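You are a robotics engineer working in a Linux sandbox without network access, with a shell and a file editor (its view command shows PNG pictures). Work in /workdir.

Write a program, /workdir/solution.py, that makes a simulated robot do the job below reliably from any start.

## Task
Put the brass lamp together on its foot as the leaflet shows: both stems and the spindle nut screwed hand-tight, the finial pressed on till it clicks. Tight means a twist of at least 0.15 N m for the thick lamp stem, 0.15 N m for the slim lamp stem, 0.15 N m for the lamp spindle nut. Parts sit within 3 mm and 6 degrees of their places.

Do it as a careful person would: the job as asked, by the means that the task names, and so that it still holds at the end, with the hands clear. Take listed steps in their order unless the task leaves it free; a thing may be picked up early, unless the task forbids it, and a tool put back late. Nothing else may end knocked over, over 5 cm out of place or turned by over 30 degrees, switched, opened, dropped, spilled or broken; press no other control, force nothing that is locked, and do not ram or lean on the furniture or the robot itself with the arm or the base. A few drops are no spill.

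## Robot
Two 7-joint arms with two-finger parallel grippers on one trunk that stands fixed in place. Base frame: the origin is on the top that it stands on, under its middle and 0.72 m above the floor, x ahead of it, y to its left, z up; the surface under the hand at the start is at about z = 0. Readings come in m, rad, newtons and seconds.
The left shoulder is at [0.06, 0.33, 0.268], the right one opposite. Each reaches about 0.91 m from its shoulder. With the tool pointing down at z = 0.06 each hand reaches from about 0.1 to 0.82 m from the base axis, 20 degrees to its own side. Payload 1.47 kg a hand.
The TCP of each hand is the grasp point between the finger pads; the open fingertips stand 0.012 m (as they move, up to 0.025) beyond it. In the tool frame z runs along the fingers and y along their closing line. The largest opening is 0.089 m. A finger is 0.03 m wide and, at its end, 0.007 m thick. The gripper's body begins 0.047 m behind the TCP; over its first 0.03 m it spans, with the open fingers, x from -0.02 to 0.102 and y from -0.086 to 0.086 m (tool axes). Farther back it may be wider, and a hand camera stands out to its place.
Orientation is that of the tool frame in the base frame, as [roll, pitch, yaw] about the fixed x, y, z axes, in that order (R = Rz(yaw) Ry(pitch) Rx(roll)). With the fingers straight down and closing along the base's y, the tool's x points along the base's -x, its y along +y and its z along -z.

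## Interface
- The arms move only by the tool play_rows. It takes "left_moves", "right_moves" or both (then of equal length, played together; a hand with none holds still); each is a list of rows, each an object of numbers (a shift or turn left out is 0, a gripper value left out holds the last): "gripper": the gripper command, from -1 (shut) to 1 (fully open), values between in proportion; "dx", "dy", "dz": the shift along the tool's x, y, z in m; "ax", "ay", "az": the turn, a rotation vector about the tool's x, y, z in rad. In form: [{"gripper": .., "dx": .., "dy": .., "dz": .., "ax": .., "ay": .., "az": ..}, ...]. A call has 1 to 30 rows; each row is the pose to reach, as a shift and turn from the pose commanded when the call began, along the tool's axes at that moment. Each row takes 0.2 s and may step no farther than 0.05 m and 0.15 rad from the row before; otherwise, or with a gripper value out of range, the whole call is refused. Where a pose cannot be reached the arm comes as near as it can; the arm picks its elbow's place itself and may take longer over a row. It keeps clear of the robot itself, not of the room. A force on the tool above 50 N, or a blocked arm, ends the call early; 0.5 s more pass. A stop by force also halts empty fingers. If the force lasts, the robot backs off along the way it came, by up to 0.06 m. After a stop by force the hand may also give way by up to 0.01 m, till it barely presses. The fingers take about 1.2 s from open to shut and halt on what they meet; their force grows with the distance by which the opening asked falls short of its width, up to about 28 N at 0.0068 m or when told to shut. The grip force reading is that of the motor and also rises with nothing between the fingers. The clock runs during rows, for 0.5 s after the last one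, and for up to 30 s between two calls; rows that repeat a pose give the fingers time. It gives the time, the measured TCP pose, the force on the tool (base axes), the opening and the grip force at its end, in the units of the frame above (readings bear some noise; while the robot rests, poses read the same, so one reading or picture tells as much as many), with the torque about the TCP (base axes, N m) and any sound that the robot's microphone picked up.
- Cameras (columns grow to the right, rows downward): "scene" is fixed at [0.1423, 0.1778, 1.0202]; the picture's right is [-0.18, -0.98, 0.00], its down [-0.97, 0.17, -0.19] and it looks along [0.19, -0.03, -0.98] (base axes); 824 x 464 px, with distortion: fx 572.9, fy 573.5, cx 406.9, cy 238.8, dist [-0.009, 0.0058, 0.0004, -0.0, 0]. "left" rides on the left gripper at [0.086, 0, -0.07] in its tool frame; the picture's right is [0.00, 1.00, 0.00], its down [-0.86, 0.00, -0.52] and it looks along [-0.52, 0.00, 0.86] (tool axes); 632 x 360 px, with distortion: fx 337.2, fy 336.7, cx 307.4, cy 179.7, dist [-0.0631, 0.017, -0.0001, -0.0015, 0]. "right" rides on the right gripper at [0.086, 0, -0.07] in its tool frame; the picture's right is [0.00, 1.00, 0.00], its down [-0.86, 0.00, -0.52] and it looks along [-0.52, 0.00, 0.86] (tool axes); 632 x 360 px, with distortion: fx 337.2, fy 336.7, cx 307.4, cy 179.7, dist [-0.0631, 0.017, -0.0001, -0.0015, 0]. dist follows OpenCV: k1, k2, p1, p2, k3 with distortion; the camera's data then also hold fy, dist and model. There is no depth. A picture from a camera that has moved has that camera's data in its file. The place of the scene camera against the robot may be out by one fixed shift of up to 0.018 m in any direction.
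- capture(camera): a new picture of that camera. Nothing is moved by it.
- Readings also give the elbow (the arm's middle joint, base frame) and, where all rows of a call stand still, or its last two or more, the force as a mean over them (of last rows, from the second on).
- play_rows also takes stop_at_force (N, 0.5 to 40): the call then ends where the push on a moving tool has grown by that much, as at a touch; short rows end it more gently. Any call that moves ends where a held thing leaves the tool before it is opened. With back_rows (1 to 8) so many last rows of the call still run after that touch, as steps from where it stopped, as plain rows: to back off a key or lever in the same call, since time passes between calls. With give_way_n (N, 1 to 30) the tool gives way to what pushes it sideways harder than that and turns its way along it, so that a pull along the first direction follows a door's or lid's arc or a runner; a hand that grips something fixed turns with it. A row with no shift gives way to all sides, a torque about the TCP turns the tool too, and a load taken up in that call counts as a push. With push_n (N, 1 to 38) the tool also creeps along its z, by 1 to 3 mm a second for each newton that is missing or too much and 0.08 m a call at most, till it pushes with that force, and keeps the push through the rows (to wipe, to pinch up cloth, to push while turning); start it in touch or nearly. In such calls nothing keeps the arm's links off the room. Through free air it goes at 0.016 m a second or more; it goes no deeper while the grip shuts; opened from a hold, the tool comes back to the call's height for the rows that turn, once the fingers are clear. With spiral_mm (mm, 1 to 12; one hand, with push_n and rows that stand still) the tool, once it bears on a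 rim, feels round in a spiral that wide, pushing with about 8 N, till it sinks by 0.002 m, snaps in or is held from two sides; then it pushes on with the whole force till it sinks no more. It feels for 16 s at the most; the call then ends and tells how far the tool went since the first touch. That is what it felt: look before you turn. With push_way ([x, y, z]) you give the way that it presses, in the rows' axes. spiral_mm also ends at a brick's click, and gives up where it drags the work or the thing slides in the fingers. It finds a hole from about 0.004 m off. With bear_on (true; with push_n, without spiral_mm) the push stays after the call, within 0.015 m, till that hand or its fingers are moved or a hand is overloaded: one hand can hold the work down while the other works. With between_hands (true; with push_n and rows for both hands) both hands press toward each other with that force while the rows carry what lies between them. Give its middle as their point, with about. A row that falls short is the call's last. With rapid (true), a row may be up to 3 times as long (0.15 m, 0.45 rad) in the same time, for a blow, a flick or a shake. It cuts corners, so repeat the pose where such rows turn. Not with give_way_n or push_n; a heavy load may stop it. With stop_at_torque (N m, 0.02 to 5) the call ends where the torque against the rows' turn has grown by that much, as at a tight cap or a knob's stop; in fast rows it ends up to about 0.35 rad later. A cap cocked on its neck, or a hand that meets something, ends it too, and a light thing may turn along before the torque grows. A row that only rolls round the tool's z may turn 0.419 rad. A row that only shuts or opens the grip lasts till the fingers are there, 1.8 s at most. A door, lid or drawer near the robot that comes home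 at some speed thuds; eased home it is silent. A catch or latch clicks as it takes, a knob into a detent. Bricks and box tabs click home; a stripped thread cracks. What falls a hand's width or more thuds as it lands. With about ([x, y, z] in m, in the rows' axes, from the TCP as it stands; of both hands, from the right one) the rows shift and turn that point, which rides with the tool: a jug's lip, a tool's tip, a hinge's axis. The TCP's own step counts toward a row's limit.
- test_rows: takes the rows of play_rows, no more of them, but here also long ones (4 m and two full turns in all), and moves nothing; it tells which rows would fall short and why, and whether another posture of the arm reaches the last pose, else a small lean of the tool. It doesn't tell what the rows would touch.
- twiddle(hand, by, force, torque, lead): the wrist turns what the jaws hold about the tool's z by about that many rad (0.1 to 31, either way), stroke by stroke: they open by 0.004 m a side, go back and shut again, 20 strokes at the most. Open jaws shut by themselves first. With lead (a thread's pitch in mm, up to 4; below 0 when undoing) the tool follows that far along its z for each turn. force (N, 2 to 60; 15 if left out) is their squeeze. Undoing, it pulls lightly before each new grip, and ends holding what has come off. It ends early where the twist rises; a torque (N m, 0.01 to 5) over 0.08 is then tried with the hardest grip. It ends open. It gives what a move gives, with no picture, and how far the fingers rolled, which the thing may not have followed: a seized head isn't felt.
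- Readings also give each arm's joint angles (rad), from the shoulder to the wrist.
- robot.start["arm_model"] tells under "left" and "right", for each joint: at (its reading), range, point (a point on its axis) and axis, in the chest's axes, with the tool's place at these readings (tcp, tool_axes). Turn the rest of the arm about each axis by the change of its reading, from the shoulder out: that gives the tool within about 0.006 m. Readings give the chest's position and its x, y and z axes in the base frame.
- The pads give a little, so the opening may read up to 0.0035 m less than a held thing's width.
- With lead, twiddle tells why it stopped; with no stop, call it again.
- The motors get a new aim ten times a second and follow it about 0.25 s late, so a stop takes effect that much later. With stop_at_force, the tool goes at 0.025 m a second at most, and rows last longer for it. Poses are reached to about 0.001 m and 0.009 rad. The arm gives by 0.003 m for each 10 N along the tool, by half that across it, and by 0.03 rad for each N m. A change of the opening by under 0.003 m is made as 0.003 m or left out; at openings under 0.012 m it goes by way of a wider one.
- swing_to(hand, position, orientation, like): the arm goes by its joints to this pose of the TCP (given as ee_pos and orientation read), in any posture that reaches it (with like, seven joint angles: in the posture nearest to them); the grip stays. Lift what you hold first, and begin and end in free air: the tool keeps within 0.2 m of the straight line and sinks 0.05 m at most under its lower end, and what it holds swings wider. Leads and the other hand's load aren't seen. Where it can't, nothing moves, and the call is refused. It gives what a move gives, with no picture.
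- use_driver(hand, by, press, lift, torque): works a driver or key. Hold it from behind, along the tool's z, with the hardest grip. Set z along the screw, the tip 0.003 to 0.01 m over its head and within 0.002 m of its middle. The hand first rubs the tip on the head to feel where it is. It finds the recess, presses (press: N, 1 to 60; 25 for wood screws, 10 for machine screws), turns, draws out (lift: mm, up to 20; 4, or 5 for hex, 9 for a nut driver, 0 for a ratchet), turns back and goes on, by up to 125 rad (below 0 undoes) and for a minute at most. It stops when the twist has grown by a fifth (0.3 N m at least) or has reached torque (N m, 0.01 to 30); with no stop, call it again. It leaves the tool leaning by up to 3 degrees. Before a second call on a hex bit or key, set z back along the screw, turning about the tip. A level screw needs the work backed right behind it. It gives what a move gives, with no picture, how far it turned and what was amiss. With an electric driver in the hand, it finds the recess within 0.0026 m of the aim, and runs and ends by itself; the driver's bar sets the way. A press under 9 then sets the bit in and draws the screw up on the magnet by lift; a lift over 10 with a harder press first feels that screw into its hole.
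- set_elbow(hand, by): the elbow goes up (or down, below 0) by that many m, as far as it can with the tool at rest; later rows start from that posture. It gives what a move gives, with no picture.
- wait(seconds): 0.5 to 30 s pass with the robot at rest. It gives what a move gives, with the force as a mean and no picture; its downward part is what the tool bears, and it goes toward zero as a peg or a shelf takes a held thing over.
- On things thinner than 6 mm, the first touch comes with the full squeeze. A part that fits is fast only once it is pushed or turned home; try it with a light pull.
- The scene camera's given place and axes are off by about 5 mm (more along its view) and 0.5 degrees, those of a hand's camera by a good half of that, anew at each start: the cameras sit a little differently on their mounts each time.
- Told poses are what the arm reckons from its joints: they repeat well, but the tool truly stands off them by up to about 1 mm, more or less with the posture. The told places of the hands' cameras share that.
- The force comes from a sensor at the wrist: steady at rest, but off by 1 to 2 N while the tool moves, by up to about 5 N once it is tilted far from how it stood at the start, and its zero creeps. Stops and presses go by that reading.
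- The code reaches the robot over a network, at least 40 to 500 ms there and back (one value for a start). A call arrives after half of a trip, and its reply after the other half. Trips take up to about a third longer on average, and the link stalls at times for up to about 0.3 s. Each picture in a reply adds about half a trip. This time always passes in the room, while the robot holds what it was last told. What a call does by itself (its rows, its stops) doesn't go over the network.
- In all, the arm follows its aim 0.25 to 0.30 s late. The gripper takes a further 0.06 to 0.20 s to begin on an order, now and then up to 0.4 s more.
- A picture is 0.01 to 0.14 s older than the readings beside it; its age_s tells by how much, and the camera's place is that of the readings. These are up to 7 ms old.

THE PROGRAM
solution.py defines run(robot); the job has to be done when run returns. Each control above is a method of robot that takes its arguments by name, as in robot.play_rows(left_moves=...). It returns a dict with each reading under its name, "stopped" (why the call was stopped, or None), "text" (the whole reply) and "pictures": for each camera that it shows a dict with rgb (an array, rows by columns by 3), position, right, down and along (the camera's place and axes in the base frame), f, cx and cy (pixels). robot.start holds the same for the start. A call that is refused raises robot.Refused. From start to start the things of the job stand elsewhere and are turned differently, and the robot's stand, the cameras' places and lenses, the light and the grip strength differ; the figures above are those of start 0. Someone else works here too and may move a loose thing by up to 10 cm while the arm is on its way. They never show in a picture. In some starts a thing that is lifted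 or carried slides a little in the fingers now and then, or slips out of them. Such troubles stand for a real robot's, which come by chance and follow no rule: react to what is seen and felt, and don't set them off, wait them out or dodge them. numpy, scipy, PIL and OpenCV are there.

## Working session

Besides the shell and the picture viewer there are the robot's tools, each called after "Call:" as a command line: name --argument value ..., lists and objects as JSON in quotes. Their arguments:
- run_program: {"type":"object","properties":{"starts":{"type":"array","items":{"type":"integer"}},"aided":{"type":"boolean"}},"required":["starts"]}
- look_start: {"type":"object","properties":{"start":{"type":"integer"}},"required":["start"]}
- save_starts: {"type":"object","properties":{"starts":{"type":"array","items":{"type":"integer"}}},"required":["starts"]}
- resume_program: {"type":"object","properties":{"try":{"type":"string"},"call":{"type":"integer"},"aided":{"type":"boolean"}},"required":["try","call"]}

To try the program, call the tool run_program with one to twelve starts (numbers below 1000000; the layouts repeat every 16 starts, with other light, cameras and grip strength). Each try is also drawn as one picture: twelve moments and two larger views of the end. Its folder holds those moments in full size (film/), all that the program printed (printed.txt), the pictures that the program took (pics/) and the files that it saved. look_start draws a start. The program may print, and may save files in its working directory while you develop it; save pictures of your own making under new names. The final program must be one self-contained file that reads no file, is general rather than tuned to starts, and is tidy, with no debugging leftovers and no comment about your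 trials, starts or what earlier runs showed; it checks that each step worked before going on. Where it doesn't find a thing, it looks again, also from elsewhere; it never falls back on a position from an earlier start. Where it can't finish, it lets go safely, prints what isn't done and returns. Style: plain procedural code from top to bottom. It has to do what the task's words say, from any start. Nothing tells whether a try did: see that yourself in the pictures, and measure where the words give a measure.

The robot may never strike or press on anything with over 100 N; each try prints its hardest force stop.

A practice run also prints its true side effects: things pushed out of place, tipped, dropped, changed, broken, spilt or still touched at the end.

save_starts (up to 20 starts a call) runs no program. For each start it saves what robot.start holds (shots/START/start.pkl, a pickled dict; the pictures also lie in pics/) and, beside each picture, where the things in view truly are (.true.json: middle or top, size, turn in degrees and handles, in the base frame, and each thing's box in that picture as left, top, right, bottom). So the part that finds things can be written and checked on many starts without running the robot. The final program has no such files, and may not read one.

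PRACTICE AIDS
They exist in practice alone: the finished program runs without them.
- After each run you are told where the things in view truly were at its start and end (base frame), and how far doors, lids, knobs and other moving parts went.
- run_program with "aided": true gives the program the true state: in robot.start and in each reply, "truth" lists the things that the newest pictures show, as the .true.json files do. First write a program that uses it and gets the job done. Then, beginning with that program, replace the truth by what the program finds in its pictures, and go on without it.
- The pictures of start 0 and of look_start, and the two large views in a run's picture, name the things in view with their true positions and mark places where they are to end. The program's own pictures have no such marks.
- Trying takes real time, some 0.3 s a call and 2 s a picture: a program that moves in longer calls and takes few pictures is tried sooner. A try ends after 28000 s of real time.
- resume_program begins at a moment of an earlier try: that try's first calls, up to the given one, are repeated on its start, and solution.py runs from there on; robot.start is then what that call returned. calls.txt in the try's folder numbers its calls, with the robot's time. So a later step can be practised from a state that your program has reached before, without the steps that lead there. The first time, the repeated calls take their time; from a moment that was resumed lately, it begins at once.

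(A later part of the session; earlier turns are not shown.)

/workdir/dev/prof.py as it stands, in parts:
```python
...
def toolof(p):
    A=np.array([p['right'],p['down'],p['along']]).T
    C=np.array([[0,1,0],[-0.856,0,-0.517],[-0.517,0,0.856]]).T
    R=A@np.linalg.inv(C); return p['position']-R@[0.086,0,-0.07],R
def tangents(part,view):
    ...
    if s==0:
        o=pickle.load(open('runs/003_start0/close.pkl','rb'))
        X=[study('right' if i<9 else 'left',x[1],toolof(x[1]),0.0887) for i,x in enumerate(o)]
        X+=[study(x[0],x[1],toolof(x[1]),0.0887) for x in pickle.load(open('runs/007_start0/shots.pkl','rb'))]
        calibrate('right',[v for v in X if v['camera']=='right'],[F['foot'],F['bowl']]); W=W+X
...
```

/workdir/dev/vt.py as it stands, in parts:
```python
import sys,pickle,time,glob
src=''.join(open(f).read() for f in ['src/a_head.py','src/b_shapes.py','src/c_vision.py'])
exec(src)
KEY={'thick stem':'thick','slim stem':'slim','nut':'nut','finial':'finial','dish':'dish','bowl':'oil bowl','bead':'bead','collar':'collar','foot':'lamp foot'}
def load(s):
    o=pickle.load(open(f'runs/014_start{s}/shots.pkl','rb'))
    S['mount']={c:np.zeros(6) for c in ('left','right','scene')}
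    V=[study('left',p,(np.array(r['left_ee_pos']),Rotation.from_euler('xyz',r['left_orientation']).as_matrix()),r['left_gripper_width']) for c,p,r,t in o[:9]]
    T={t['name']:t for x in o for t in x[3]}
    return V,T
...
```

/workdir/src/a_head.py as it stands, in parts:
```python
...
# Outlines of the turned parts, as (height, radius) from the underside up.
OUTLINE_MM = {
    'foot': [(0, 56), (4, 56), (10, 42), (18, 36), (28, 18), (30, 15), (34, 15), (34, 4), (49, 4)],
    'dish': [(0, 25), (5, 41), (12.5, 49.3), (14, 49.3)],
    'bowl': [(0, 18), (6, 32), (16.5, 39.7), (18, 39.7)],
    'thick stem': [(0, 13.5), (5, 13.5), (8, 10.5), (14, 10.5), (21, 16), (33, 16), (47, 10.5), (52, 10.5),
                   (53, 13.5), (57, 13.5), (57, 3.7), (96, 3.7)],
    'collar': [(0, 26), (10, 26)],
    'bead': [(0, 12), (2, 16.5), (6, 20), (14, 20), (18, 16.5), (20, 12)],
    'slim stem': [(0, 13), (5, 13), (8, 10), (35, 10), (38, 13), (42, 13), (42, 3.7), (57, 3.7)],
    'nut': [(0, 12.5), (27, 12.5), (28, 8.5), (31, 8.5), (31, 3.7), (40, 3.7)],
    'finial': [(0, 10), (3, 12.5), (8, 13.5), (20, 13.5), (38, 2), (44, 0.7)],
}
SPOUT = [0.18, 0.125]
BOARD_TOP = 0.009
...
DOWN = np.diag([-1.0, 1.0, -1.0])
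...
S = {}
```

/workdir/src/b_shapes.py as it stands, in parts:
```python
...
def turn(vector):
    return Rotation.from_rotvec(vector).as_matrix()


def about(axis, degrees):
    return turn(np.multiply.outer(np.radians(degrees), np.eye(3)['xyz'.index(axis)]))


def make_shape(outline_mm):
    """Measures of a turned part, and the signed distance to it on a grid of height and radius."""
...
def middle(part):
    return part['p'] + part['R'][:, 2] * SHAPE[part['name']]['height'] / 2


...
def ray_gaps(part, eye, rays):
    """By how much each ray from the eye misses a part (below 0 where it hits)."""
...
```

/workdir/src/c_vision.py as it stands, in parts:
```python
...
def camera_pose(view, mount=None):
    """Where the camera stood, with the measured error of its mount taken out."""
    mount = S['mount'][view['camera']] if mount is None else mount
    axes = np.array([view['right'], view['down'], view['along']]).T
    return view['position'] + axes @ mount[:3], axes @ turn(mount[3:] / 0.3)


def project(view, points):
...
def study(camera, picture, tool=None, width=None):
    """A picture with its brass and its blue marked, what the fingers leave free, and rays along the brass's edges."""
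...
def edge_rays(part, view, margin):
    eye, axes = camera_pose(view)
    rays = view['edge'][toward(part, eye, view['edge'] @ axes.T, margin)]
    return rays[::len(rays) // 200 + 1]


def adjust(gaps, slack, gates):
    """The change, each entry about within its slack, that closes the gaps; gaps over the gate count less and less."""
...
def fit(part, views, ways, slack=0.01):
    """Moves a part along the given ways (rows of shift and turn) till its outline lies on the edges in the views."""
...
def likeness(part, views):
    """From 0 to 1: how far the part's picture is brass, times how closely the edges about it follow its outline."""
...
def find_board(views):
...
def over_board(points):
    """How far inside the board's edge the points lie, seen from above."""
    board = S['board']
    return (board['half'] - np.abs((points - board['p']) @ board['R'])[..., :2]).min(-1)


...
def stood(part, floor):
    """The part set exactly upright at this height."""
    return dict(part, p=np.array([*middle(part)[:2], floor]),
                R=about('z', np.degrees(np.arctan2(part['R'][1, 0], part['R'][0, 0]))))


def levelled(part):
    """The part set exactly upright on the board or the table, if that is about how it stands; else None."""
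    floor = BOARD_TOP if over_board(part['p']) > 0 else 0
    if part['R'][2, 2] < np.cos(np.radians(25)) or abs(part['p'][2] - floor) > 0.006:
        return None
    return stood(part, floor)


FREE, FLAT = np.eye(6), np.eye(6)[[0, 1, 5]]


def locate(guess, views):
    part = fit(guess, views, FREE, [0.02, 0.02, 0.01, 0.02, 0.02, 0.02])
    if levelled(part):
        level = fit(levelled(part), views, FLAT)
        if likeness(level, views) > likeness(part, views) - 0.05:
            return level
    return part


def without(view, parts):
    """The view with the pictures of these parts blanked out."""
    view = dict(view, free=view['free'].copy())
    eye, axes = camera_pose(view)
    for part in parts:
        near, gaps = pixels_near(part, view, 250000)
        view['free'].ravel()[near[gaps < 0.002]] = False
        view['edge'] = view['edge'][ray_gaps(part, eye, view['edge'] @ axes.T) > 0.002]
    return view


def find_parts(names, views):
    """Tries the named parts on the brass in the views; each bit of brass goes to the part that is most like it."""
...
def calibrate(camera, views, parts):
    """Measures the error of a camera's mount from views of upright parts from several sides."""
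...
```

View /workdir/pics/z.png

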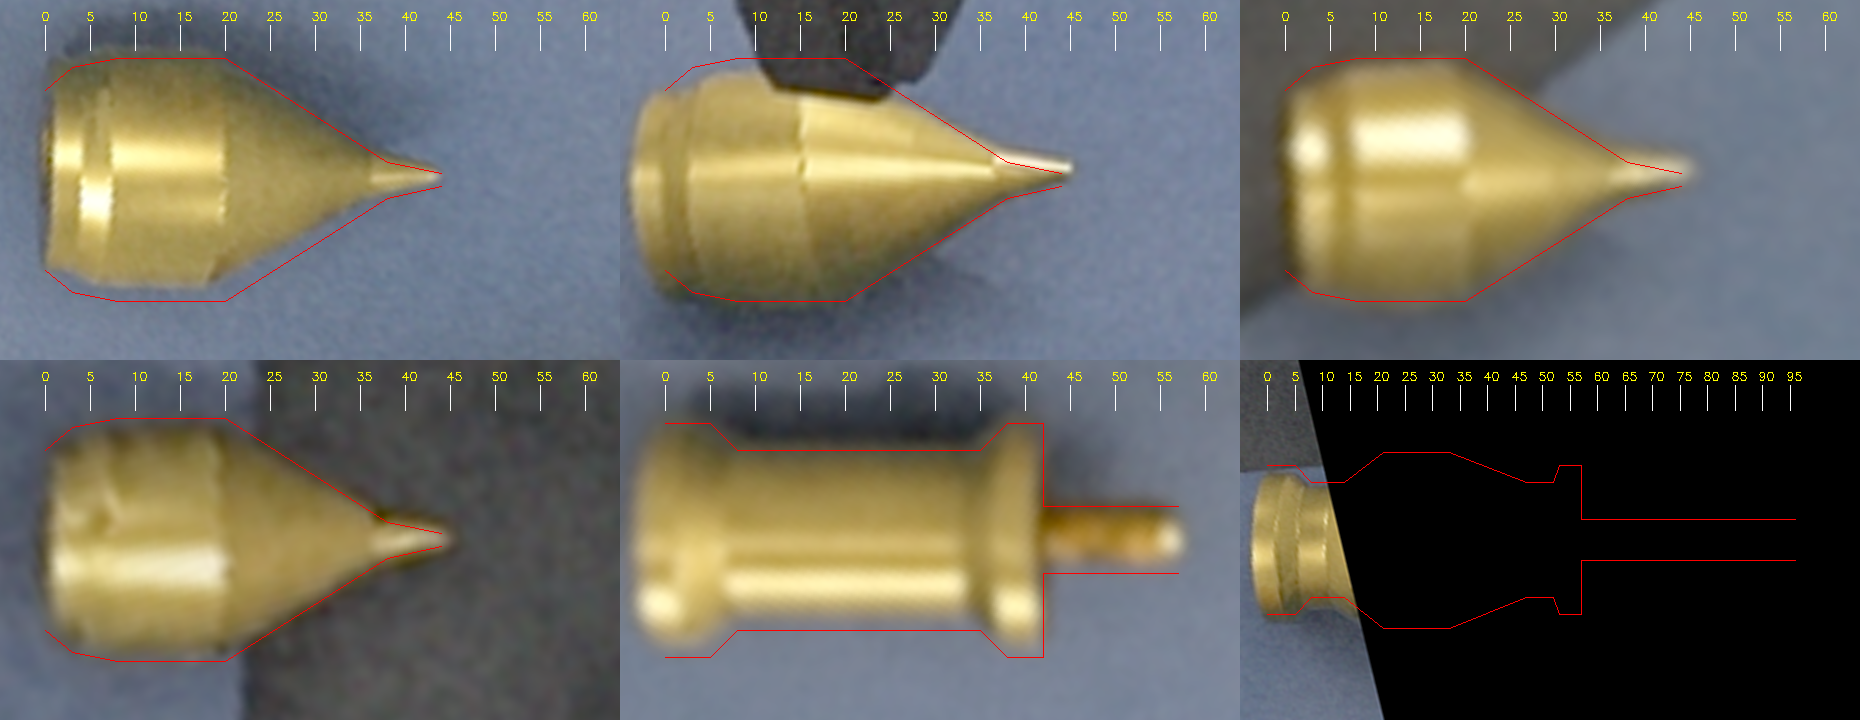

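```bash
cd /workdir; python3 - <<'E'
s=open('src/a_head.py').read()
s=s.replace("[(0, 10), (3, 12.5), (8, 13.5), (20, 13.5), (38, 2), (44, 0.7)]","[(0, 11), (4, 11.3), (7, 12.7), (19.5, 12.7), (36, 1.8), (44, 0.7)]")
s=s.replace("[(0, 13), (5, 13), (8, 10), (35, 10), (38, 13), (42, 13), (42, 3.7), (57, 3.7)]","[(0, 12.5), (4, 12.5), (8, 9.6), (34, 9.6), (38, 12.5), (42, 12.5), (42, 3.7), (57, 3.7)]")
open('src/a_head.py','w').write(s)
E
cat > dev/prof2.py <<'E'
exec(open('dev/prof.py').read().split("SP=[]")[0])
D={n:[] for n in SHAPE}
for s in (0,1,5,7,8,10,12,14):
    V,T=load(s); S['board']=find_board(V[:5]); F=find_parts(['foot','dish'],V[:5]); calibrate('left',V,list(F.values()))
    S['board']=find_board(V[:5]); F=find_parts(list(OUTLINE_MM),V[:5])
    W=V[5:]
    if s==0:
        o=pickle.load(open('runs/003_start0/close.pkl','rb'))
        X=[study('right' if i<9 else 'left',x[1],toolof(x[1]),0.0887) for i,x in enumerate(o)]
        X+=[study(x[0],x[1],toolof(x[1]),0.0887) for x in pickle.load(open('runs/007_start0/shots.pkl','rb'))]
        calibrate('right',[v for v in X if v['camera']=='right'],[F['foot'],F['bowl']]); W=W+X
    print(s,np.round(S['mount']['left']*1000,1),[n for n in SHAPE if n not in F],end=' ')
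    for n,p in F.items():
        U=[v for v in W if np.linalg.norm(v['position']-p['p'])<0.28 and likeness(p,[v])>0.3 and not (n=='dish' and s==0)]
        tr=[v for k,v in T.items() if KEY[n] in k]
        if tr: print(n[:5],np.round((middle(p)-tr[0]['centre'])*1000).astype(int),f"{likeness(p,V[:5]):.2f}",'' if (tr[0]['tilt']==0)==(p['R'][2,2]==1) else 'TILT',end=' ')
        D[n].append([p,V[:5],U,dict(S['mount'])])
    print()
for n in SHAPE:
    O=np.array(OUTLINE_MM[n],float); groups=[]
    for j in (0,1):
        for v in np.unique(O[:,j]):
            if j==0 and v in (0,O[-1,0]): continue
            M=np.zeros_like(O); M[O[:,j]==v,j]=1; groups.append(M)
    groups=np.array(groups)
    for it in range(3):
        sights=[]
        for d in D[n]:
            S['mount']=d[3]; d[0]=p=fit(d[0],d[1]+d[2]*3,FLAT if d[0]['R'][2,2]==1 else FREE)
            for v in d[2]:
                eye,axes=camera_pose(v); sights.append((p,eye,edge_rays(p,v,0.003)@axes.T))
        def gaps(x):
            SHAPE[n]=make_shape(O+np.tensordot(x*1000,groups,1)); return np.concatenate([ray_gaps(*q) for q in sights])
        x=adjust(gaps,[0.0007]*len(groups),[0.0007,0.0005]); g=gaps(x); O=O+np.tensordot(x*1000,groups,1)
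    print(n,np.round(O,1).tolist(),len(g),np.round(np.median(abs(g[abs(g)<0.003]))*1000,2))
E
time python3 dev/prof2.py
```

```text
0 [-0.4 -4.1  4.5 -1.1 -1.5 -0.4] [] colla [0 2 0] 0.89  bowl [-3 -2 -3] 0.87 TILT bead [1 1 1] 0.85 TILT dish [0 1 0] 0.83  foot [-1  1 -1] 0.79  nut [0 1 1] 0.76  thick [-1  1 -1] 0.74  slim  [-1  3 -1] 0.74  finia [0 0 0] 0.71  
1 [-0.3 -2.   1.6 -2.2  0.2 -0.4] [] colla [-1  0  0] 0.86  foot [-1 -1 -1] 0.83  bead [-1 -1  0] 0.83  thick [-2 -2  1] 0.79  dish [ 0 -1  0] 0.78  slim  [ 0 -1  1] 0.78  bowl [ 4 -2 -2] 0.77 TILT finia [-286 -151    8] 0.69  nut [285 149 -10] 0.67  
5 [ 0.4  1.1  1.6 -3.1 -0.8 -2.1] [] dish [ 1  0 -2] 0.93 TILT colla [ 1  0 -1] 0.92 TILT bead [1 0 0] 0.88  thick [ 2 -2 -3] 0.84  slim  [-1  1 -2] 0.82  foot [ 1 -1 -1] 0.80 TILT finia [ 1  0 -2] 0.79  nut [ 0 -1  0] 0.74  bowl [2 5 0] 0.64 TILT 
7 [ 0.3  1.1  3.1 -3.1  1.1 -3.2] ['bead'] dish [-1 -1  0] 0.94  colla [-1 -2  2] 0.91 TILT slim  [ 0 -1  2] 0.90  finia [-1 -1  0] 0.82  foot [-1 -2  2] 0.81 TILT thick [ 0 -2  0] 0.78  bowl [-4 -2  0] 0.77  nut [-2 -2  0] 0.71  
8 [ 1.6 -0.6  0.5 -2.   0.7  0. ] [] colla [0 1 0] 0.90  bead [-1 -1  0] 0.89  nut [-1 -1 -4] 0.82  thick [ 0  0 -1] 0.80  slim  [ 0  0 -2] 0.78  foot [ 0  0 -1] 0.77 TILT finia [ 0  1 -2] 0.69  dish [-1  2  0] 0.69 TILT bowl [-2  5 -1] 0.65 TILT 
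10 [ 1.3 -2.1  0.5 -2.1  0.2  1.5] [] dish [-1  1 -2] 0.92 TILT slim  [1 2 2] 0.90  colla [0 1 0] 0.86 TILT bead [-1  0 -1] 0.86 TILT bowl [ 1  4 -4] 0.80 TILT foot [-1  0 -1] 0.80 TILT nut [-2  0 -2] 0.77  finia [ 1  1 -4] 0.77  thick [0 0 0] 0.76  
12 [ 1.7 -5.5 -2.  -2.4  0.8 -1.5] [] colla [0 1 1] 0.92 TILT bead [ 0  1 -1] 0.88 TILT bowl [-2 -1 -3] 0.86 TILT dish [0 2 0] 0.85  thick [-1  2 -1] 0.84  nut [0 2 0] 0.84  slim  [2 0 2] 0.80  foot [ 0  1 -1] 0.77  finia [-1  2  1] 0.53  
14 [-1.2 -3.5  7.2 -2.5  1.1 -0.8] [] bead [ 1  0 -1] 0.89 TILT colla [2 1 0] 0.88  slim  [ 0  0 -2] 0.82  foot [ 1  0 -1] 0.81 TILT thick [ 2  0 -1] 0.79  bowl [ 0 -4 -2] 0.77 TILT dish [1 1 0] 0.77 TILT nut [ 2  0 -1] 0.77  finia [ 2  1 -2] 0.73  
foot [[0.0, 56.0], [4.1, 56.0], [9.5, 41.8], [17.7, 35.7], [28.1, 18.1], [30.0, 14.9], [33.7, 14.9], [33.7, 3.8], [49.0, 3.8]] 7297 0.22
dish [[0.0, 25.0], [5.1, 41.0], [12.9, 49.8], [14.0, 49.8]] 765 0.17
bowl [[0.0, 18.0], [6.2, 31.8], [16.9, 40.2], [18.0, 40.2]] 446 0.2
thick stem [[0.0, 13.1], [4.7, 13.1], [7.9, 10.5], [13.7, 10.5], [20.8, 15.7], [32.5, 15.7], [46.6, 10.5], [52.1, 10.5], [53.2, 13.1], [57.4, 13.1], [57.4, 3.5], [96.0, 3.5]] 1826 0.33
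collar [[0.0, 25.8], [10.0, 25.8]] 941 0.47
bead [[0.0, 12.3], [1.9, 16.3], [6.0, 19.8], [13.4, 19.8], [17.9, 16.3], [20.0, 12.3]] 642 0.2
slim stem [[0.0, 12.6], [3.7, 12.6], [7.7, 8.9], [34.1, 8.9], [38.5, 12.6], [42.2, 12.6], [42.2, 3.3], [57.0, 3.3]] 1811 0.4
nut [[0.0, 12.0], [27.1, 12.0], [27.6, 8.2], [31.1, 8.2], [31.1, 3.9], [40.0, 3.9]] 1427 0.32
finial [[0.0, 11.4], [3.8, 11.4], [6.8, 12.6], [18.5, 12.6], [36.1, 2.5], [44.0, 0.9]] 678 0.24
real	2m17.528s
user	2m35.395s
sys	0m0.763s
```

```bash
cd /workdir; python3 - <<'E'
s=open('src/a_head.py').read()
a=s.index("OUTLINE_MM = {"); b=s.index("SPOUT =")
s=s[:a]+'''OUTLINE_MM = {
    'foot': [(0, 56), (4, 56), (9.5, 42), (17.5, 35.5), (28, 18), (30, 15), (34, 15), (34, 3.8), (49, 3.8)],
    'dish': [(0, 25), (5, 41), (13, 49.7), (14, 49.7)],
    'thick stem': [(0, 13.1), (4.7, 13.1), (8, 10.5), (13.7, 10.5), (20.8, 15.8), (32.5, 15.8), (46.6, 10.5),
                   (52, 10.5), (53.2, 13.1), (57.3, 13.1), (57.3, 3.6), (96, 3.6)],
    'bead': [(0, 12.3), (2, 16.3), (6.3, 19.8), (13.7, 19.8), (18, 16.3), (20, 12.3)],
    'collar': [(0, 25.8), (10, 25.8)],
    'slim stem': [(0, 12.6), (3.7, 12.6), (7.7, 9), (34, 9), (38.5, 12.6), (42.2, 12.6), (42.2, 3.5), (57, 3.5)],
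    'bowl': [(0, 18), (6, 32), (17, 40.1), (18, 40.1)],
    'nut': [(0, 12.1), (27, 12.1), (27.6, 8.2), (31, 8.2), (31, 3.9), (40, 3.9)],
    'finial': [(0, 11.4), (3.8, 11.4), (6.8, 12.6), (18.7, 12.6), (36, 2.2), (44, 0.8)],
}
'''+s[b:]
open('src/a_head.py','w').write(s)
s=open('src/c_vision.py').read()
a=s.index("def levelled"); b=s.index("def without")
s=s[:a]+'''FREE, FLAT = np.eye(6), np.eye(6)[[0, 1, 5]]


def locate(guess, views):
    """Fits a part to the views. One that stands about upright, clear of the board's edge, stands exactly so."""
    part = fit(guess, views, FREE, [0.02, 0.02, 0.01, 0.02, 0.02, 0.02])
    inside = over_board(middle(part))
    floor = BOARD_TOP if inside > 0 else 0
    if part['R'][2, 2] > 0.9 and abs(part['p'][2] - floor) < 0.012:
        level = fit(stood(part, floor), views, FLAT)
        if likeness(level, views) > likeness(part, views) * (0.6 if abs(inside) > 0.01 else 0.9):
            return level
    return part


'''+s[b:]
open('src/c_vision.py','w').write(s)
E
python3 dev/vt.py 1 7 8
```

```text
1 mount [-0.3 -1.9  1.6 -2.1  0.2 -0.4] [0.34099999 0.17399999 0.        ] [0.17  0.215] 0.0
colla*31,33:0.87 dish*43,32:0.84 foot*30,17:0.83 bead*17,34:0.83 thick*21,28:0.82 bowl*48,9:0.73 bead17,34:0.73 finia*24,4:0.71 slim *15,11:0.69 nut24,4:0.69 nut*52,19:0.67 thick18,25:0.66 finia52,19:0.65 nut24,5:0.61 slim 15,12:0.60 finia24,4:0.57 slim 21,27:0.57 bead16,12:0.57 bead16,12:0.57 finia24,5:0.56 bead24,4:0.55 bead24,4:0.55 bead52,19:0.52 slim 17,65:0.51 bead52,19:0.51 finia16,12:0.51 finia53,20:0.51 thick59,3:0.50 finia53,20:0.49 nut52,20:0.47 nut53,20:0.47 thick48,12:0.46 nut24,5:0.46 times 1.3728642463684082 0.5730924606323242 8.319228649139404
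  collar     [306.3 334.9  14. ] az 0 tilt 0 | err (array([-0.7, -0.1, -0. ]), 0.0, 0)
  dish       [425.7 319.6  16. ] az 0 tilt 0 | err (array([-0.3, -0.4,  0. ]), 0.0, 0)
  foot       [300.9 174.3  33.5] az 0 tilt 0 | err (array([-1.1, -0.7, -0.5]), 0.0, 0)
  bead       [173.  340.3  19. ] az 0 tilt 0 | err (array([-1. , -0.7, -0. ]), 77.0, 0)
  thick stem [210.3 277.8  25.7] az 46 tilt 91 | err (array([-1.7, -2.2,  0.7]), 136.0, 90)
  bowl       [477.6  87.2  18. ] az 0 tilt 0 | err (array([ 3.6, -1.8,  0. ]), -23.0, 0)
  finial     [235.   36.9  21.9] az -116 tilt 83 | err (array([-286. , -151.1,    7.9]), -25.0, 90)
  slim stem  [152.7 110.9  13.3] az -97 tilt 89 | err (array([-0.3, -1.1,  0.3]), 174.0, 90)
  nut        [522.5 189.8  12.4] az -118 tilt 86 | err (array([285.5, 148.8,  -9.6]), -32.0, 90)
7 mount [ 0.1  1.1  2.  -2.9  1.2 -3.1] [0.34099999 0.324      0.        ] [0.17       0.21499999] 0.0
dish*37,46:0.96 bead*16,42:0.85 finia*41,35:0.84 slim *14,15:0.84 thick*32,17:0.83 colla*26,49:0.81 bowl*48,17:0.80 nut*21,15:0.80 finia21,15:0.73 slim 15,14:0.71 nut20,15:0.69 foot*30,32:0.67 finia42,36:0.63 thick35,14:0.63 nut41,35:0.62 slim 25,-27:0.57 bead21,15:0.57 bead21,15:0.57 finia35,15:0.56 nut42,36:0.51 colla60,19:0.51 finia20,15:0.51 bead15,14:0.50 nut16,42:0.49 bead42,36:0.48 bead42,36:0.48 nut16,42:0.47 nut42,36:0.47 finia42,36:0.47 finia17,41:0.46 slim 34,16:0.46 slim 34,16:0.45 times 2.1756043434143066 0.2066652774810791 6.94301176071167
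  dish       [373.2 458.2  16. ] az 0 tilt 0 | err (array([-0.8, -0.8,  0. ]), -63.0, 0)
  bead       [163.5 420.   16.2] az -178 tilt 43 | err (array([-0.5, -2. ,  0.2]), 193.0, 37)
  finial     [412.5 350.6  23.4] az -121 tilt 90 | err (array([-0.5, -1.4,  0.4]), -70.0, 90)
  slim stem  [138.3 149.9  16.3] az 127 tilt 97 | err (array([ 0.3, -1.1,  3.3]), 34.0, 90)
  thick stem [324.7 170.9  25.4] az 126 tilt 91 | err (array([-0.3, -2.1,  0.4]), 218.0, 90)
  collar     [258.1 486.9  14. ] az 0 tilt 0 | err (array([-0.9, -1.1, -0. ]), -61.0, 0)
  bowl       [477.1 168.5  18. ] az 0 tilt 0 | err (array([-3.9, -2.5,  0. ]), 205.0, 0)
  nut        [210.3 146.6  22.1] az -11 tilt 90 | err (array([-1.7, -1.4,  0.1]), 94.0, 90)
  foot       [300.4 323.8  33.5] az 0 tilt 0 | err (array([-1.6, -1.2, -0.5]), 0.0, 0)
8 mount [ 1.6 -0.8  0.6 -2.1  0.7  0.1] [0.34200001 0.22499999 0.        ] [0.169 0.214] 0.0
colla*29,37:0.89 nut*15,18:0.84 thick*35,13:0.84 bead*17,36:0.83 bead17,36:0.80 nut16,19:0.79 slim *25,13:0.79 foot*30,23:0.77 slim 23,13:0.69 finia*56,27:0.69 finia15,18:0.66 finia17,19:0.65 finia17,19:0.65 bowl*48,15:0.65 dish*48,35:0.63 bead18,71:0.63 bead18,71:0.62 nut18,36:0.58 bead16,19:0.57 bead16,19:0.57 slim 34,13:0.55 nut17,36:0.53 thick45,15:0.51 slim 17,71:0.49 finia18,70:0.48 thick60,8:0.47 thick31,12:0.47 times 2.940398931503296 0.5651607513427734 7.918256521224976
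  collar     [288.7 374.6  14. ] az 0 tilt 0 | err (array([-0.3,  0.6, -0. ]), 248.0, 0)
  nut        [153.7 184.7  10.6] az -150 tilt 115 | err (array([-0.3, -1.3, -3.4]), 266.0, 116)
  thick stem [347.9 126.8  23.6] az 19 tilt 91 | err (array([-0.1, -0.2, -1.4]), 115.0, 90)
  bead       [174.  362.4  19. ] az 0 tilt 0 | err (array([-1. , -0.6,  0. ]), -77.0, 0)
  slim stem  [246.7 127.2  20. ] az -32 tilt 90 | err (array([-0.3,  0.2, -2. ]), 157.0, 90)
  foot       [302.  225.   33.5] az 0 tilt 0 | err (array([ 0. ,  0. , -0.5]), 0.0, 0)
  finial     [555.4 269.5   7.3] az 98 tilt 111 | err (array([ 0.4,  1.5, -2.7]), 39.0, 115)
  bowl       [479.6 145.8  18. ] az 0 tilt 0 | err (array([-1.4,  4.8,  0. ]), 141.0, 0)
  dish       [482.4 351.6  16. ] az 0 tilt 0 | err (array([0.4, 1.6, 0. ]), -33.0, 0)
```

```bash
cd /workdir; cat > src/d_arm.py <<'E'


# ---------------------------------------------------------------- the arms and the room they have

def arm_frames(hand, postures):
    """Joint points, joint axes and tool poses for postures (n by 7)."""
    model = S['model'][hand]
    R, p = np.tile(np.eye(3), (len(postures), 1, 1)), np.tile(S['chest'], (len(postures), 1))
    points, axes = [], []
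    for point, axis, angle in zip(np.array(model['point']), np.array(model['axis']), (postures - model['at']).T):
        points.append(R @ point + p)
        axes.append(R @ axis)
        R = R @ turn(np.outer(angle, axis))
        p = points[-1] - R @ point
    return np.stack(points, 1), np.stack(axes, 1), R @ model['tcp'] + p, R @ np.transpose(model['tool_axes'])


def shoulder(hand):
    return S['chest'] + S['model'][hand]['point'][0]


def solve_arm(hand, p, R, seed=None):
    """Postures with the elbow up for tool poses, and which of them truly reach theirs, well inside the joints' ranges."""
    low, high = np.array(S['model'][hand]['range']).T + np.outer([1, -1], [0.3, 0.3, 0.3, 0.07, 0.4, 0.5, 0.25])
    if seed is None:
        way = p - 0.25 * R[:, :, 2] - shoulder(hand)
        postures = np.tile([0, 0.2, 0, 1.9, 0, 1.3, 0], (len(p), 1))
        postures[:, 0] = S['model'][hand]['axis'][0][2] * np.arctan2(way[:, 1], way[:, 0])
        _, axes, _, now = arm_frames(hand, postures)
        across = np.einsum('nij,ni->nj', now, R[:, :, 1])
        postures[:, 6] = np.arctan2(-across[:, 0], across[:, 1]) * np.sum(axes[:, 6] * now[:, :, 2], 1)
    else:
        postures = seed * [1, 1, 0, 1, 1, 1, 1]
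    for _ in range(40 if seed is None else 20):
        points, axes, tcp, now = arm_frames(hand, postures)
        miss = np.hstack([p - tcp, 0.3 * Rotation.from_matrix(R @ now.transpose(0, 2, 1)).as_rotvec()])
        slopes = np.concatenate([np.cross(axes, tcp[:, None] - points), 0.3 * axes], 2)
        slopes[:, 2] = 0
        step = (slopes @ np.linalg.solve(slopes.transpose(0, 2, 1) @ slopes + 2e-4 * np.eye(6), miss[..., None]))[..., 0]
        postures += step / np.maximum(1, np.abs(step).max(1, keepdims=True) / 0.3)
        postures[:, 6] = (postures[:, 6] + np.pi) % (2 * np.pi) - np.pi
        postures[:, :6] = np.clip(postures[:, :6], low[:6], high[:6])
    return postures, (np.linalg.norm(miss, axis=1) < 0.0005) & (np.abs(postures[:, 6]) < high[6])
E
cat > dev/probe.py <<'E'
def run(robot):
    S.update(robot=robot,model=robot.start['arm_model'],chest=np.array(robot.start['chest position']))
    eul=lambda R:Rotation.from_matrix(R).as_euler('xyz').tolist()
    def swing(h,p,R):
        q,ok=solve_arm(h,np.array([p]),R[None])
        if not ok[0]: return 'no ik'
        try: r=robot.swing_to(hand=h,position=list(map(float,p)),orientation=eul(R),like=q[0].tolist())
        except robot.Refused as x: return 'refused '+str(x)[:150]
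        dq=np.abs(np.array(r[h+'_joint angles'])-S.get('q',0)).max(); dt=r['time_s']-S.get('t',0); S['q']=np.array(r[h+'_joint angles']); S['t']=r['time_s']
        return f"ok dq {dq:.2f} dt {dt:.1f} off {np.abs(S['q']-q[0]).max():.2f} q {np.round(S['q'],1).tolist()}"
    print(swing('right',[0.33,-0.25,0.33],about('z',200)@DOWN))
    az=-50; u=about('z',az)[:,0]; b=np.array([0.06,0.33,0])
    for tilt,side in ((0,0),(15,0),(30,0),(45,0),(20,30),(0,30)):
      for yaw in (180,90,25):
        R=about('z',az)@about('y',tilt)@about('x',side)@about('z',yaw)@DOWN
        p0=b+u*0.26+[0,0,0.14]
        s=swing('left',p0,R)
        if s[:2]!='ok': print(tilt,side,yaw,s); continue
        P=[b+u*r+[0,0,0.03] for r in np.arange(0.26,0.05,-0.01)]
        rows=[dict(zip(('dx','dy','dz'),map(float,R.T@(p-p0))),gripper=0.0) for p in P]
        t=robot.test_rows(left_moves=rows)
        q,ok=solve_arm('left',np.array(P),np.array([R]*len(P)))
        print(tilt,side,yaw,s[:32],'| mine to',round(0.26-0.01*(np.argmin(ok)-1),2) if not ok.all() else 0.06,'|',t['text'][-330:].replace('\n',' '))
E
cat src/a_head.py src/b_shapes.py src/d_arm.py dev/probe.py > solution.py
```

```text
(no output)
```

Call:
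run_program --starts '[7]' --aided true

```text
start 7: the program ran to its end; ended at 63 s after 37 calls; force stops 0; side effects: none; picture: runs/015_start7/film.png
truly, at the start (base frame, m): lamp drip dish middle [0.374, 0.459, 0.016], turned -153.0 degrees; round lamp bead middle [0.164, 0.422, 0.016], turned 103.0 degrees; flat lamp collar middle [0.259, 0.488, 0.014], turned -151.0 degrees; spouted oil bowl middle [0.481, 0.171, 0.018], turned 115.0 degrees; thick lamp stem middle [0.325, 0.173, 0.025], turned 128.0 degrees; slim lamp stem middle [0.138, 0.151, 0.013], turned -56.0 degrees; lamp spindle nut middle [0.212, 0.148, 0.022], turned 4.0 degrees; pointed lamp finial middle [0.413, 0.352, 0.023], turned -160.0 degrees; sugar bowl lid middle [0.55, 0.025, 0.076], turned -90.0 degrees; sugar bowl middle [0.55, 0.025, 0.033], turned -90.0 degrees; milk jug middle [0.48, -0.1, 0.05], turned 60.0 degrees; teapot lid middle [0.651, -0.113, 0.11], turned 70.0 degrees; mug middle [0.383, 0.675, 0.124], turned -128.0 degrees; mug middle [0.314, 0.682, 0.124], turned -114.0 degrees; teaspoon middle [0.42, -0.01, 0.007], turned 86.0 degrees; teaspoon middle [0.38, -0.01, 0.007], turned 93.0 degrees
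truly, at the end (base frame, m): lamp drip dish middle [0.374, 0.459, 0.016], turned -153.0 degrees; round lamp bead middle [0.164, 0.422, 0.016], turned 103.0 degrees; flat lamp collar middle [0.259, 0.488, 0.014], turned -151.0 degrees; spouted oil bowl middle [0.481, 0.171, 0.018], turned 115.0 degrees; thick lamp stem middle [0.325, 0.173, 0.025], turned 128.0 degrees; slim lamp stem middle [0.138, 0.151, 0.013], turned -56.0 degrees; pointed lamp finial middle [0.413, 0.352, 0.023], turned -160.0 degrees; saucer middle [0.275, -0.005, 0.009], turned -90.0 degrees; teaspoon middle [0.38, -0.01, 0.007], turned 93.0 degrees; lamp foot middle [0.302, 0.325, 0.034], turned -90.0 degrees; blue polishing board middle [0.342, 0.325, 0.005], turned -90.0 degrees; teaspoon middle [0.42, -0.01, 0.007], turned 86.0 degrees; sponge middle [0.26, -0.305, 0.016]; tea bag middle [0.382, -0.225, 0.004], turned 24.0 degrees; saucer middle [0.275, -0.17, 0.009], turned -90.0 degrees; tea bag middle [0.415, -0.295, 0.004], turned -23.0 degrees
d meet the robot's body; short by 0.011 m and 0.0 rad; no clear posture reaches the last pose from here)
30 0 25 ok dq 1.13 dt 2.5 off 0.08 q [1. | mine to 0.1 | left hand would fall short: row 17, 18, 19, 20, 21 (row 17: the arm would meet the robot's body; short by 0.01 m and 0.0 rad; no clear posture reaches the last pose from here)
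45 0 180 ok dq 2.69 dt 4.4 off 0.02 q [0. | mine to 0.06 | left hand would fall short: row 19, 20, 21 (row 19: the arm would meet the robot's body; short by 0.009 m and 0.0 rad; no clear posture reaches the last pose from here)
45 0 90 ok dq 1.56 dt 3.0 off 0.07 q [0. | mine to 0.06 | left hand would fall short: row 15, 16, 17, 18, 19, 20, 21 (row 15: the arm would meet the robot's body; short by 0.004 m and 0.0 rad; no clear posture reaches the last pose from here)
45 0 25 ok dq 1.14 dt 2.5 off 0.13 q [0. | mine to 0.06 | left hand would fall short: row 17, 18, 19, 20, 21 (row 17: the arm would meet the robot's body; short by 0.007 m and 0.0 rad; no clear posture reaches the last pose from here)
20 30 180 ok dq 3.13 dt 4.8 off 0.09 q [1. | mine to 0.11 | left hand would fall short: row 20, 21 (row 20: joint 4 at its end (1 is at the shoulder); short by 0.011 m and 0.0 rad; no clear posture reaches the last pose from here)
20 30 90 ok dq 1.56 dt 3.0 off 0.01 q [1. | mine to 0.11 | left hand would fall short: row 14, 15, 16, 17, 18, 19, 20, 21 (row 14: the arm would meet the robot's body; short by 0.004 m and 0.0 rad; no clear posture reaches the last pose from here)
20 30 25 ok dq 1.12 dt 2.6 off 0.06 q [1. | mine to 0.11 | left hand would fall short: row 17, 18, 19, 20, 21 (row 17: the arm would meet the robot's body; short by 0.009 m and 0.0 rad; no clear posture reaches the last pose from here)
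0 30 180 ok dq 2.93 dt 4.5 off 0.04 q [1. | mine to 0.18 | left hand would fall short: row 15, 16, 17, 18, 19, 20, 21 (row 15: the arm would meet the robot's body; short by 0.01 m and 0.0 rad; no clear posture reaches the last pose from here)
0 30 90 ok dq 1.56 dt 3.1 off 0.01 q [1. | mine to 0.18 | left hand would fall short: row 13, 14, 15, 16, 17, 18, 19, 20, 21 (row 13: the arm would meet the robot's body; short by 0.011 m and 0.0 rad; no clear posture reaches the last pose from here)
0 30 25 ok dq 1.13 dt 2.5 off 0.00 q [1. | mine to 0.18 | left hand would fall short: row 14, 15, 16, 17, 18, 19, 20, 21 (row 14: the arm would meet the robot's body; short by 0.004 m and 0.0 rad; no clear posture reaches the last pose from here)
```

```bash
cd /workdir; python3 - <<'E'
import re
for l in open('runs/015_start7/printed.txt'):
    m=re.search(r'\(row (\d+): ([^;]*); short by ([\d.]+)',l)
    print(l[:62].split('q [')[0], l.split('|')[1] if '|' in l else '', (round(0.26-0.01*(int(m[1])-1)+float(m[3]),3),m[2][:30]) if m else l[-60:].strip())
E
grep -c . runs/015_start7/calls.txt; sed -n 1,4p runs/015_start7/calls.txt | cut -c1-300
```

```text
ok dq 2.33 dt 3.5 off 0.01   .33 dt 3.5 off 0.01 q [0.3, -0.7, 0.0, 2.3, 0.0, 1.5, -0.1]
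0 0 180 ok dq 0.57 dt 3.8 off 0.03   mine to 0.24  (0.18, 'joint 4 at its end (1 is at th')
0 0 90 ok dq 1.54 dt 3.0 off 0.02   mine to 0.24  (0.18, 'joint 4 at its end (1 is at th')
0 0 25 ok dq 1.14 dt 2.5 off 0.02   mine to 0.24  (0.18, 'joint 4 at its end (1 is at th')
15 0 180 ok dq 2.69 dt 4.3 off 0.03   mine to 0.17  (0.11, 'joint 4 at its end (1 is at th')
15 0 90 ok dq 1.56 dt 3.0 off 0.01   mine to 0.17  (0.14, 'joint 4 at its end (1 is at th')
15 0 25 ok dq 1.13 dt 2.6 off 0.01   mine to 0.17  (0.138, 'joint 4 at its end (1 is at th')
30 0 180 ok dq 2.69 dt 4.3 off 0.03   mine to 0.1  (0.086, "the arm would meet the robot's")
30 0 90 ok dq 1.56 dt 3.0 off 0.04   mine to 0.1  (0.131, "the arm would meet the robot's")
30 0 25 ok dq 1.13 dt 2.5 off 0.08   mine to 0.1  (0.11, "the arm would meet the robot's")
45 0 180 ok dq 2.69 dt 4.4 off 0.02   mine to 0.06  (0.089, "the arm would meet the robot's")
45 0 90 ok dq 1.56 dt 3.0 off 0.07   mine to 0.06  (0.124, "the arm would meet the robot's")
45 0 25 ok dq 1.14 dt 2.5 off 0.13   mine to 0.06  (0.107, "the arm would meet the robot's")
20 30 180 ok dq 3.13 dt 4.8 off 0.09   mine to 0.11  (0.081, 'joint 4 at its end (1 is at th')
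20 30 90 ok dq 1.56 dt 3.0 off 0.01   mine to 0.11  (0.134, "the arm would meet the robot's")
20 30 25 ok dq 1.12 dt 2.6 off 0.06   mine to 0.11  (0.109, "the arm would meet the robot's")
0 30 180 ok dq 2.93 dt 4.5 off 0.04   mine to 0.18  (0.13, "the arm would meet the robot's")
0 30 90 ok dq 1.56 dt 3.1 off 0.01   mine to 0.18  (0.151, "the arm would meet the robot's")
0 30 25 ok dq 1.13 dt 2.5 off 0.00   mine to 0.18  (0.134, "the arm would meet the robot's")
37
1 3.5 s swing_to
2 7.3 s swing_to
3 7.5 s test_rows
4 10.3 s swing_to
```

```bash
cd /workdir; python3 - <<'E'
import json,glob,pickle,numpy as np
FY={0:.175,1:.175,5:.225,7:.325,8:.225,10:.175,12:.225,14:.225}
seen={}
for s,fy in FY.items():
    T=[t for x in pickle.load(open(f'runs/014_start{s}/shots.pkl','rb')) for t in x[3]]
    for f in glob.glob(f'shots/{s}/pics/*.true.json'):
        d=json.load(open(f)); T+=(d if isinstance(d,list) else d.get('things',d))
    for t in T:
        if ('lamp' in t['name'] and 'leaf' not in t['name']) or 'oil' in t['name'] or 'napkin' in t['name'] and 'holder' not in t['name']: continue
        c=np.round((np.array(t['centre'])-[0.342,fy,0])*1000).astype(int)
        seen.setdefault((t['name'],*(np.round(c[:2]/20))),(t['name'],c.tolist(),np.round(np.array(t['size'])*1000).astype(int).tolist(),t['yaw'],t.get('foot_top_z')))
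for v in seen.values(): print(*v)
E
cat > dev/t5.py <<'E'
exec(open('dev/vt.py').read().split("if __name__")[0])
ims=[]
for s in (8,1):
    V,T=load(s); S['board']=find_board(V[:5]); F=find_parts(['foot','dish'],V[:5]); calibrate('left',V,list(F.values())); S['board']=b=find_board(V[:5])
    for k,z in ((0,0),(1,0.075)):
        g=np.stack(np.meshgrid(np.arange(0.45,-0.45,-0.002),np.arange(0.35,-0.42,-0.002),[z]),-1)[:,:,0][...,[1,0,2]]+b['p']
        tot=0;cnt=0
        for v in V[:5]:
            m=project(v,g); w=cv2.remap(np.float32(v['free']),m,None,cv2.INTER_LINEAR)[...,None]; tot=tot+w*cv2.remap(np.float32(v['rgb'][:,:,::-1]),m,None,cv2.INTER_LINEAR); cnt=cnt+w
        im=np.uint8(255*(tot/np.maximum(cnt,1)/255)**0.6)
        for x in range(-400,451,100):
            cv2.line(im,((450-x)//2,0),((450-x)//2,999),(0,255,0)); cv2.line(im,(0,(350-x)//2),(999,(350-x)//2),(0,255,0))
        ims.append(im)
cv2.imwrite('pics/z.png',np.hstack(ims))
E
python3 dev/t5.py
```

```text
Traceback (most recent call last):
  File "<stdin>", line 11, in <module>
KeyError: 'size'
```

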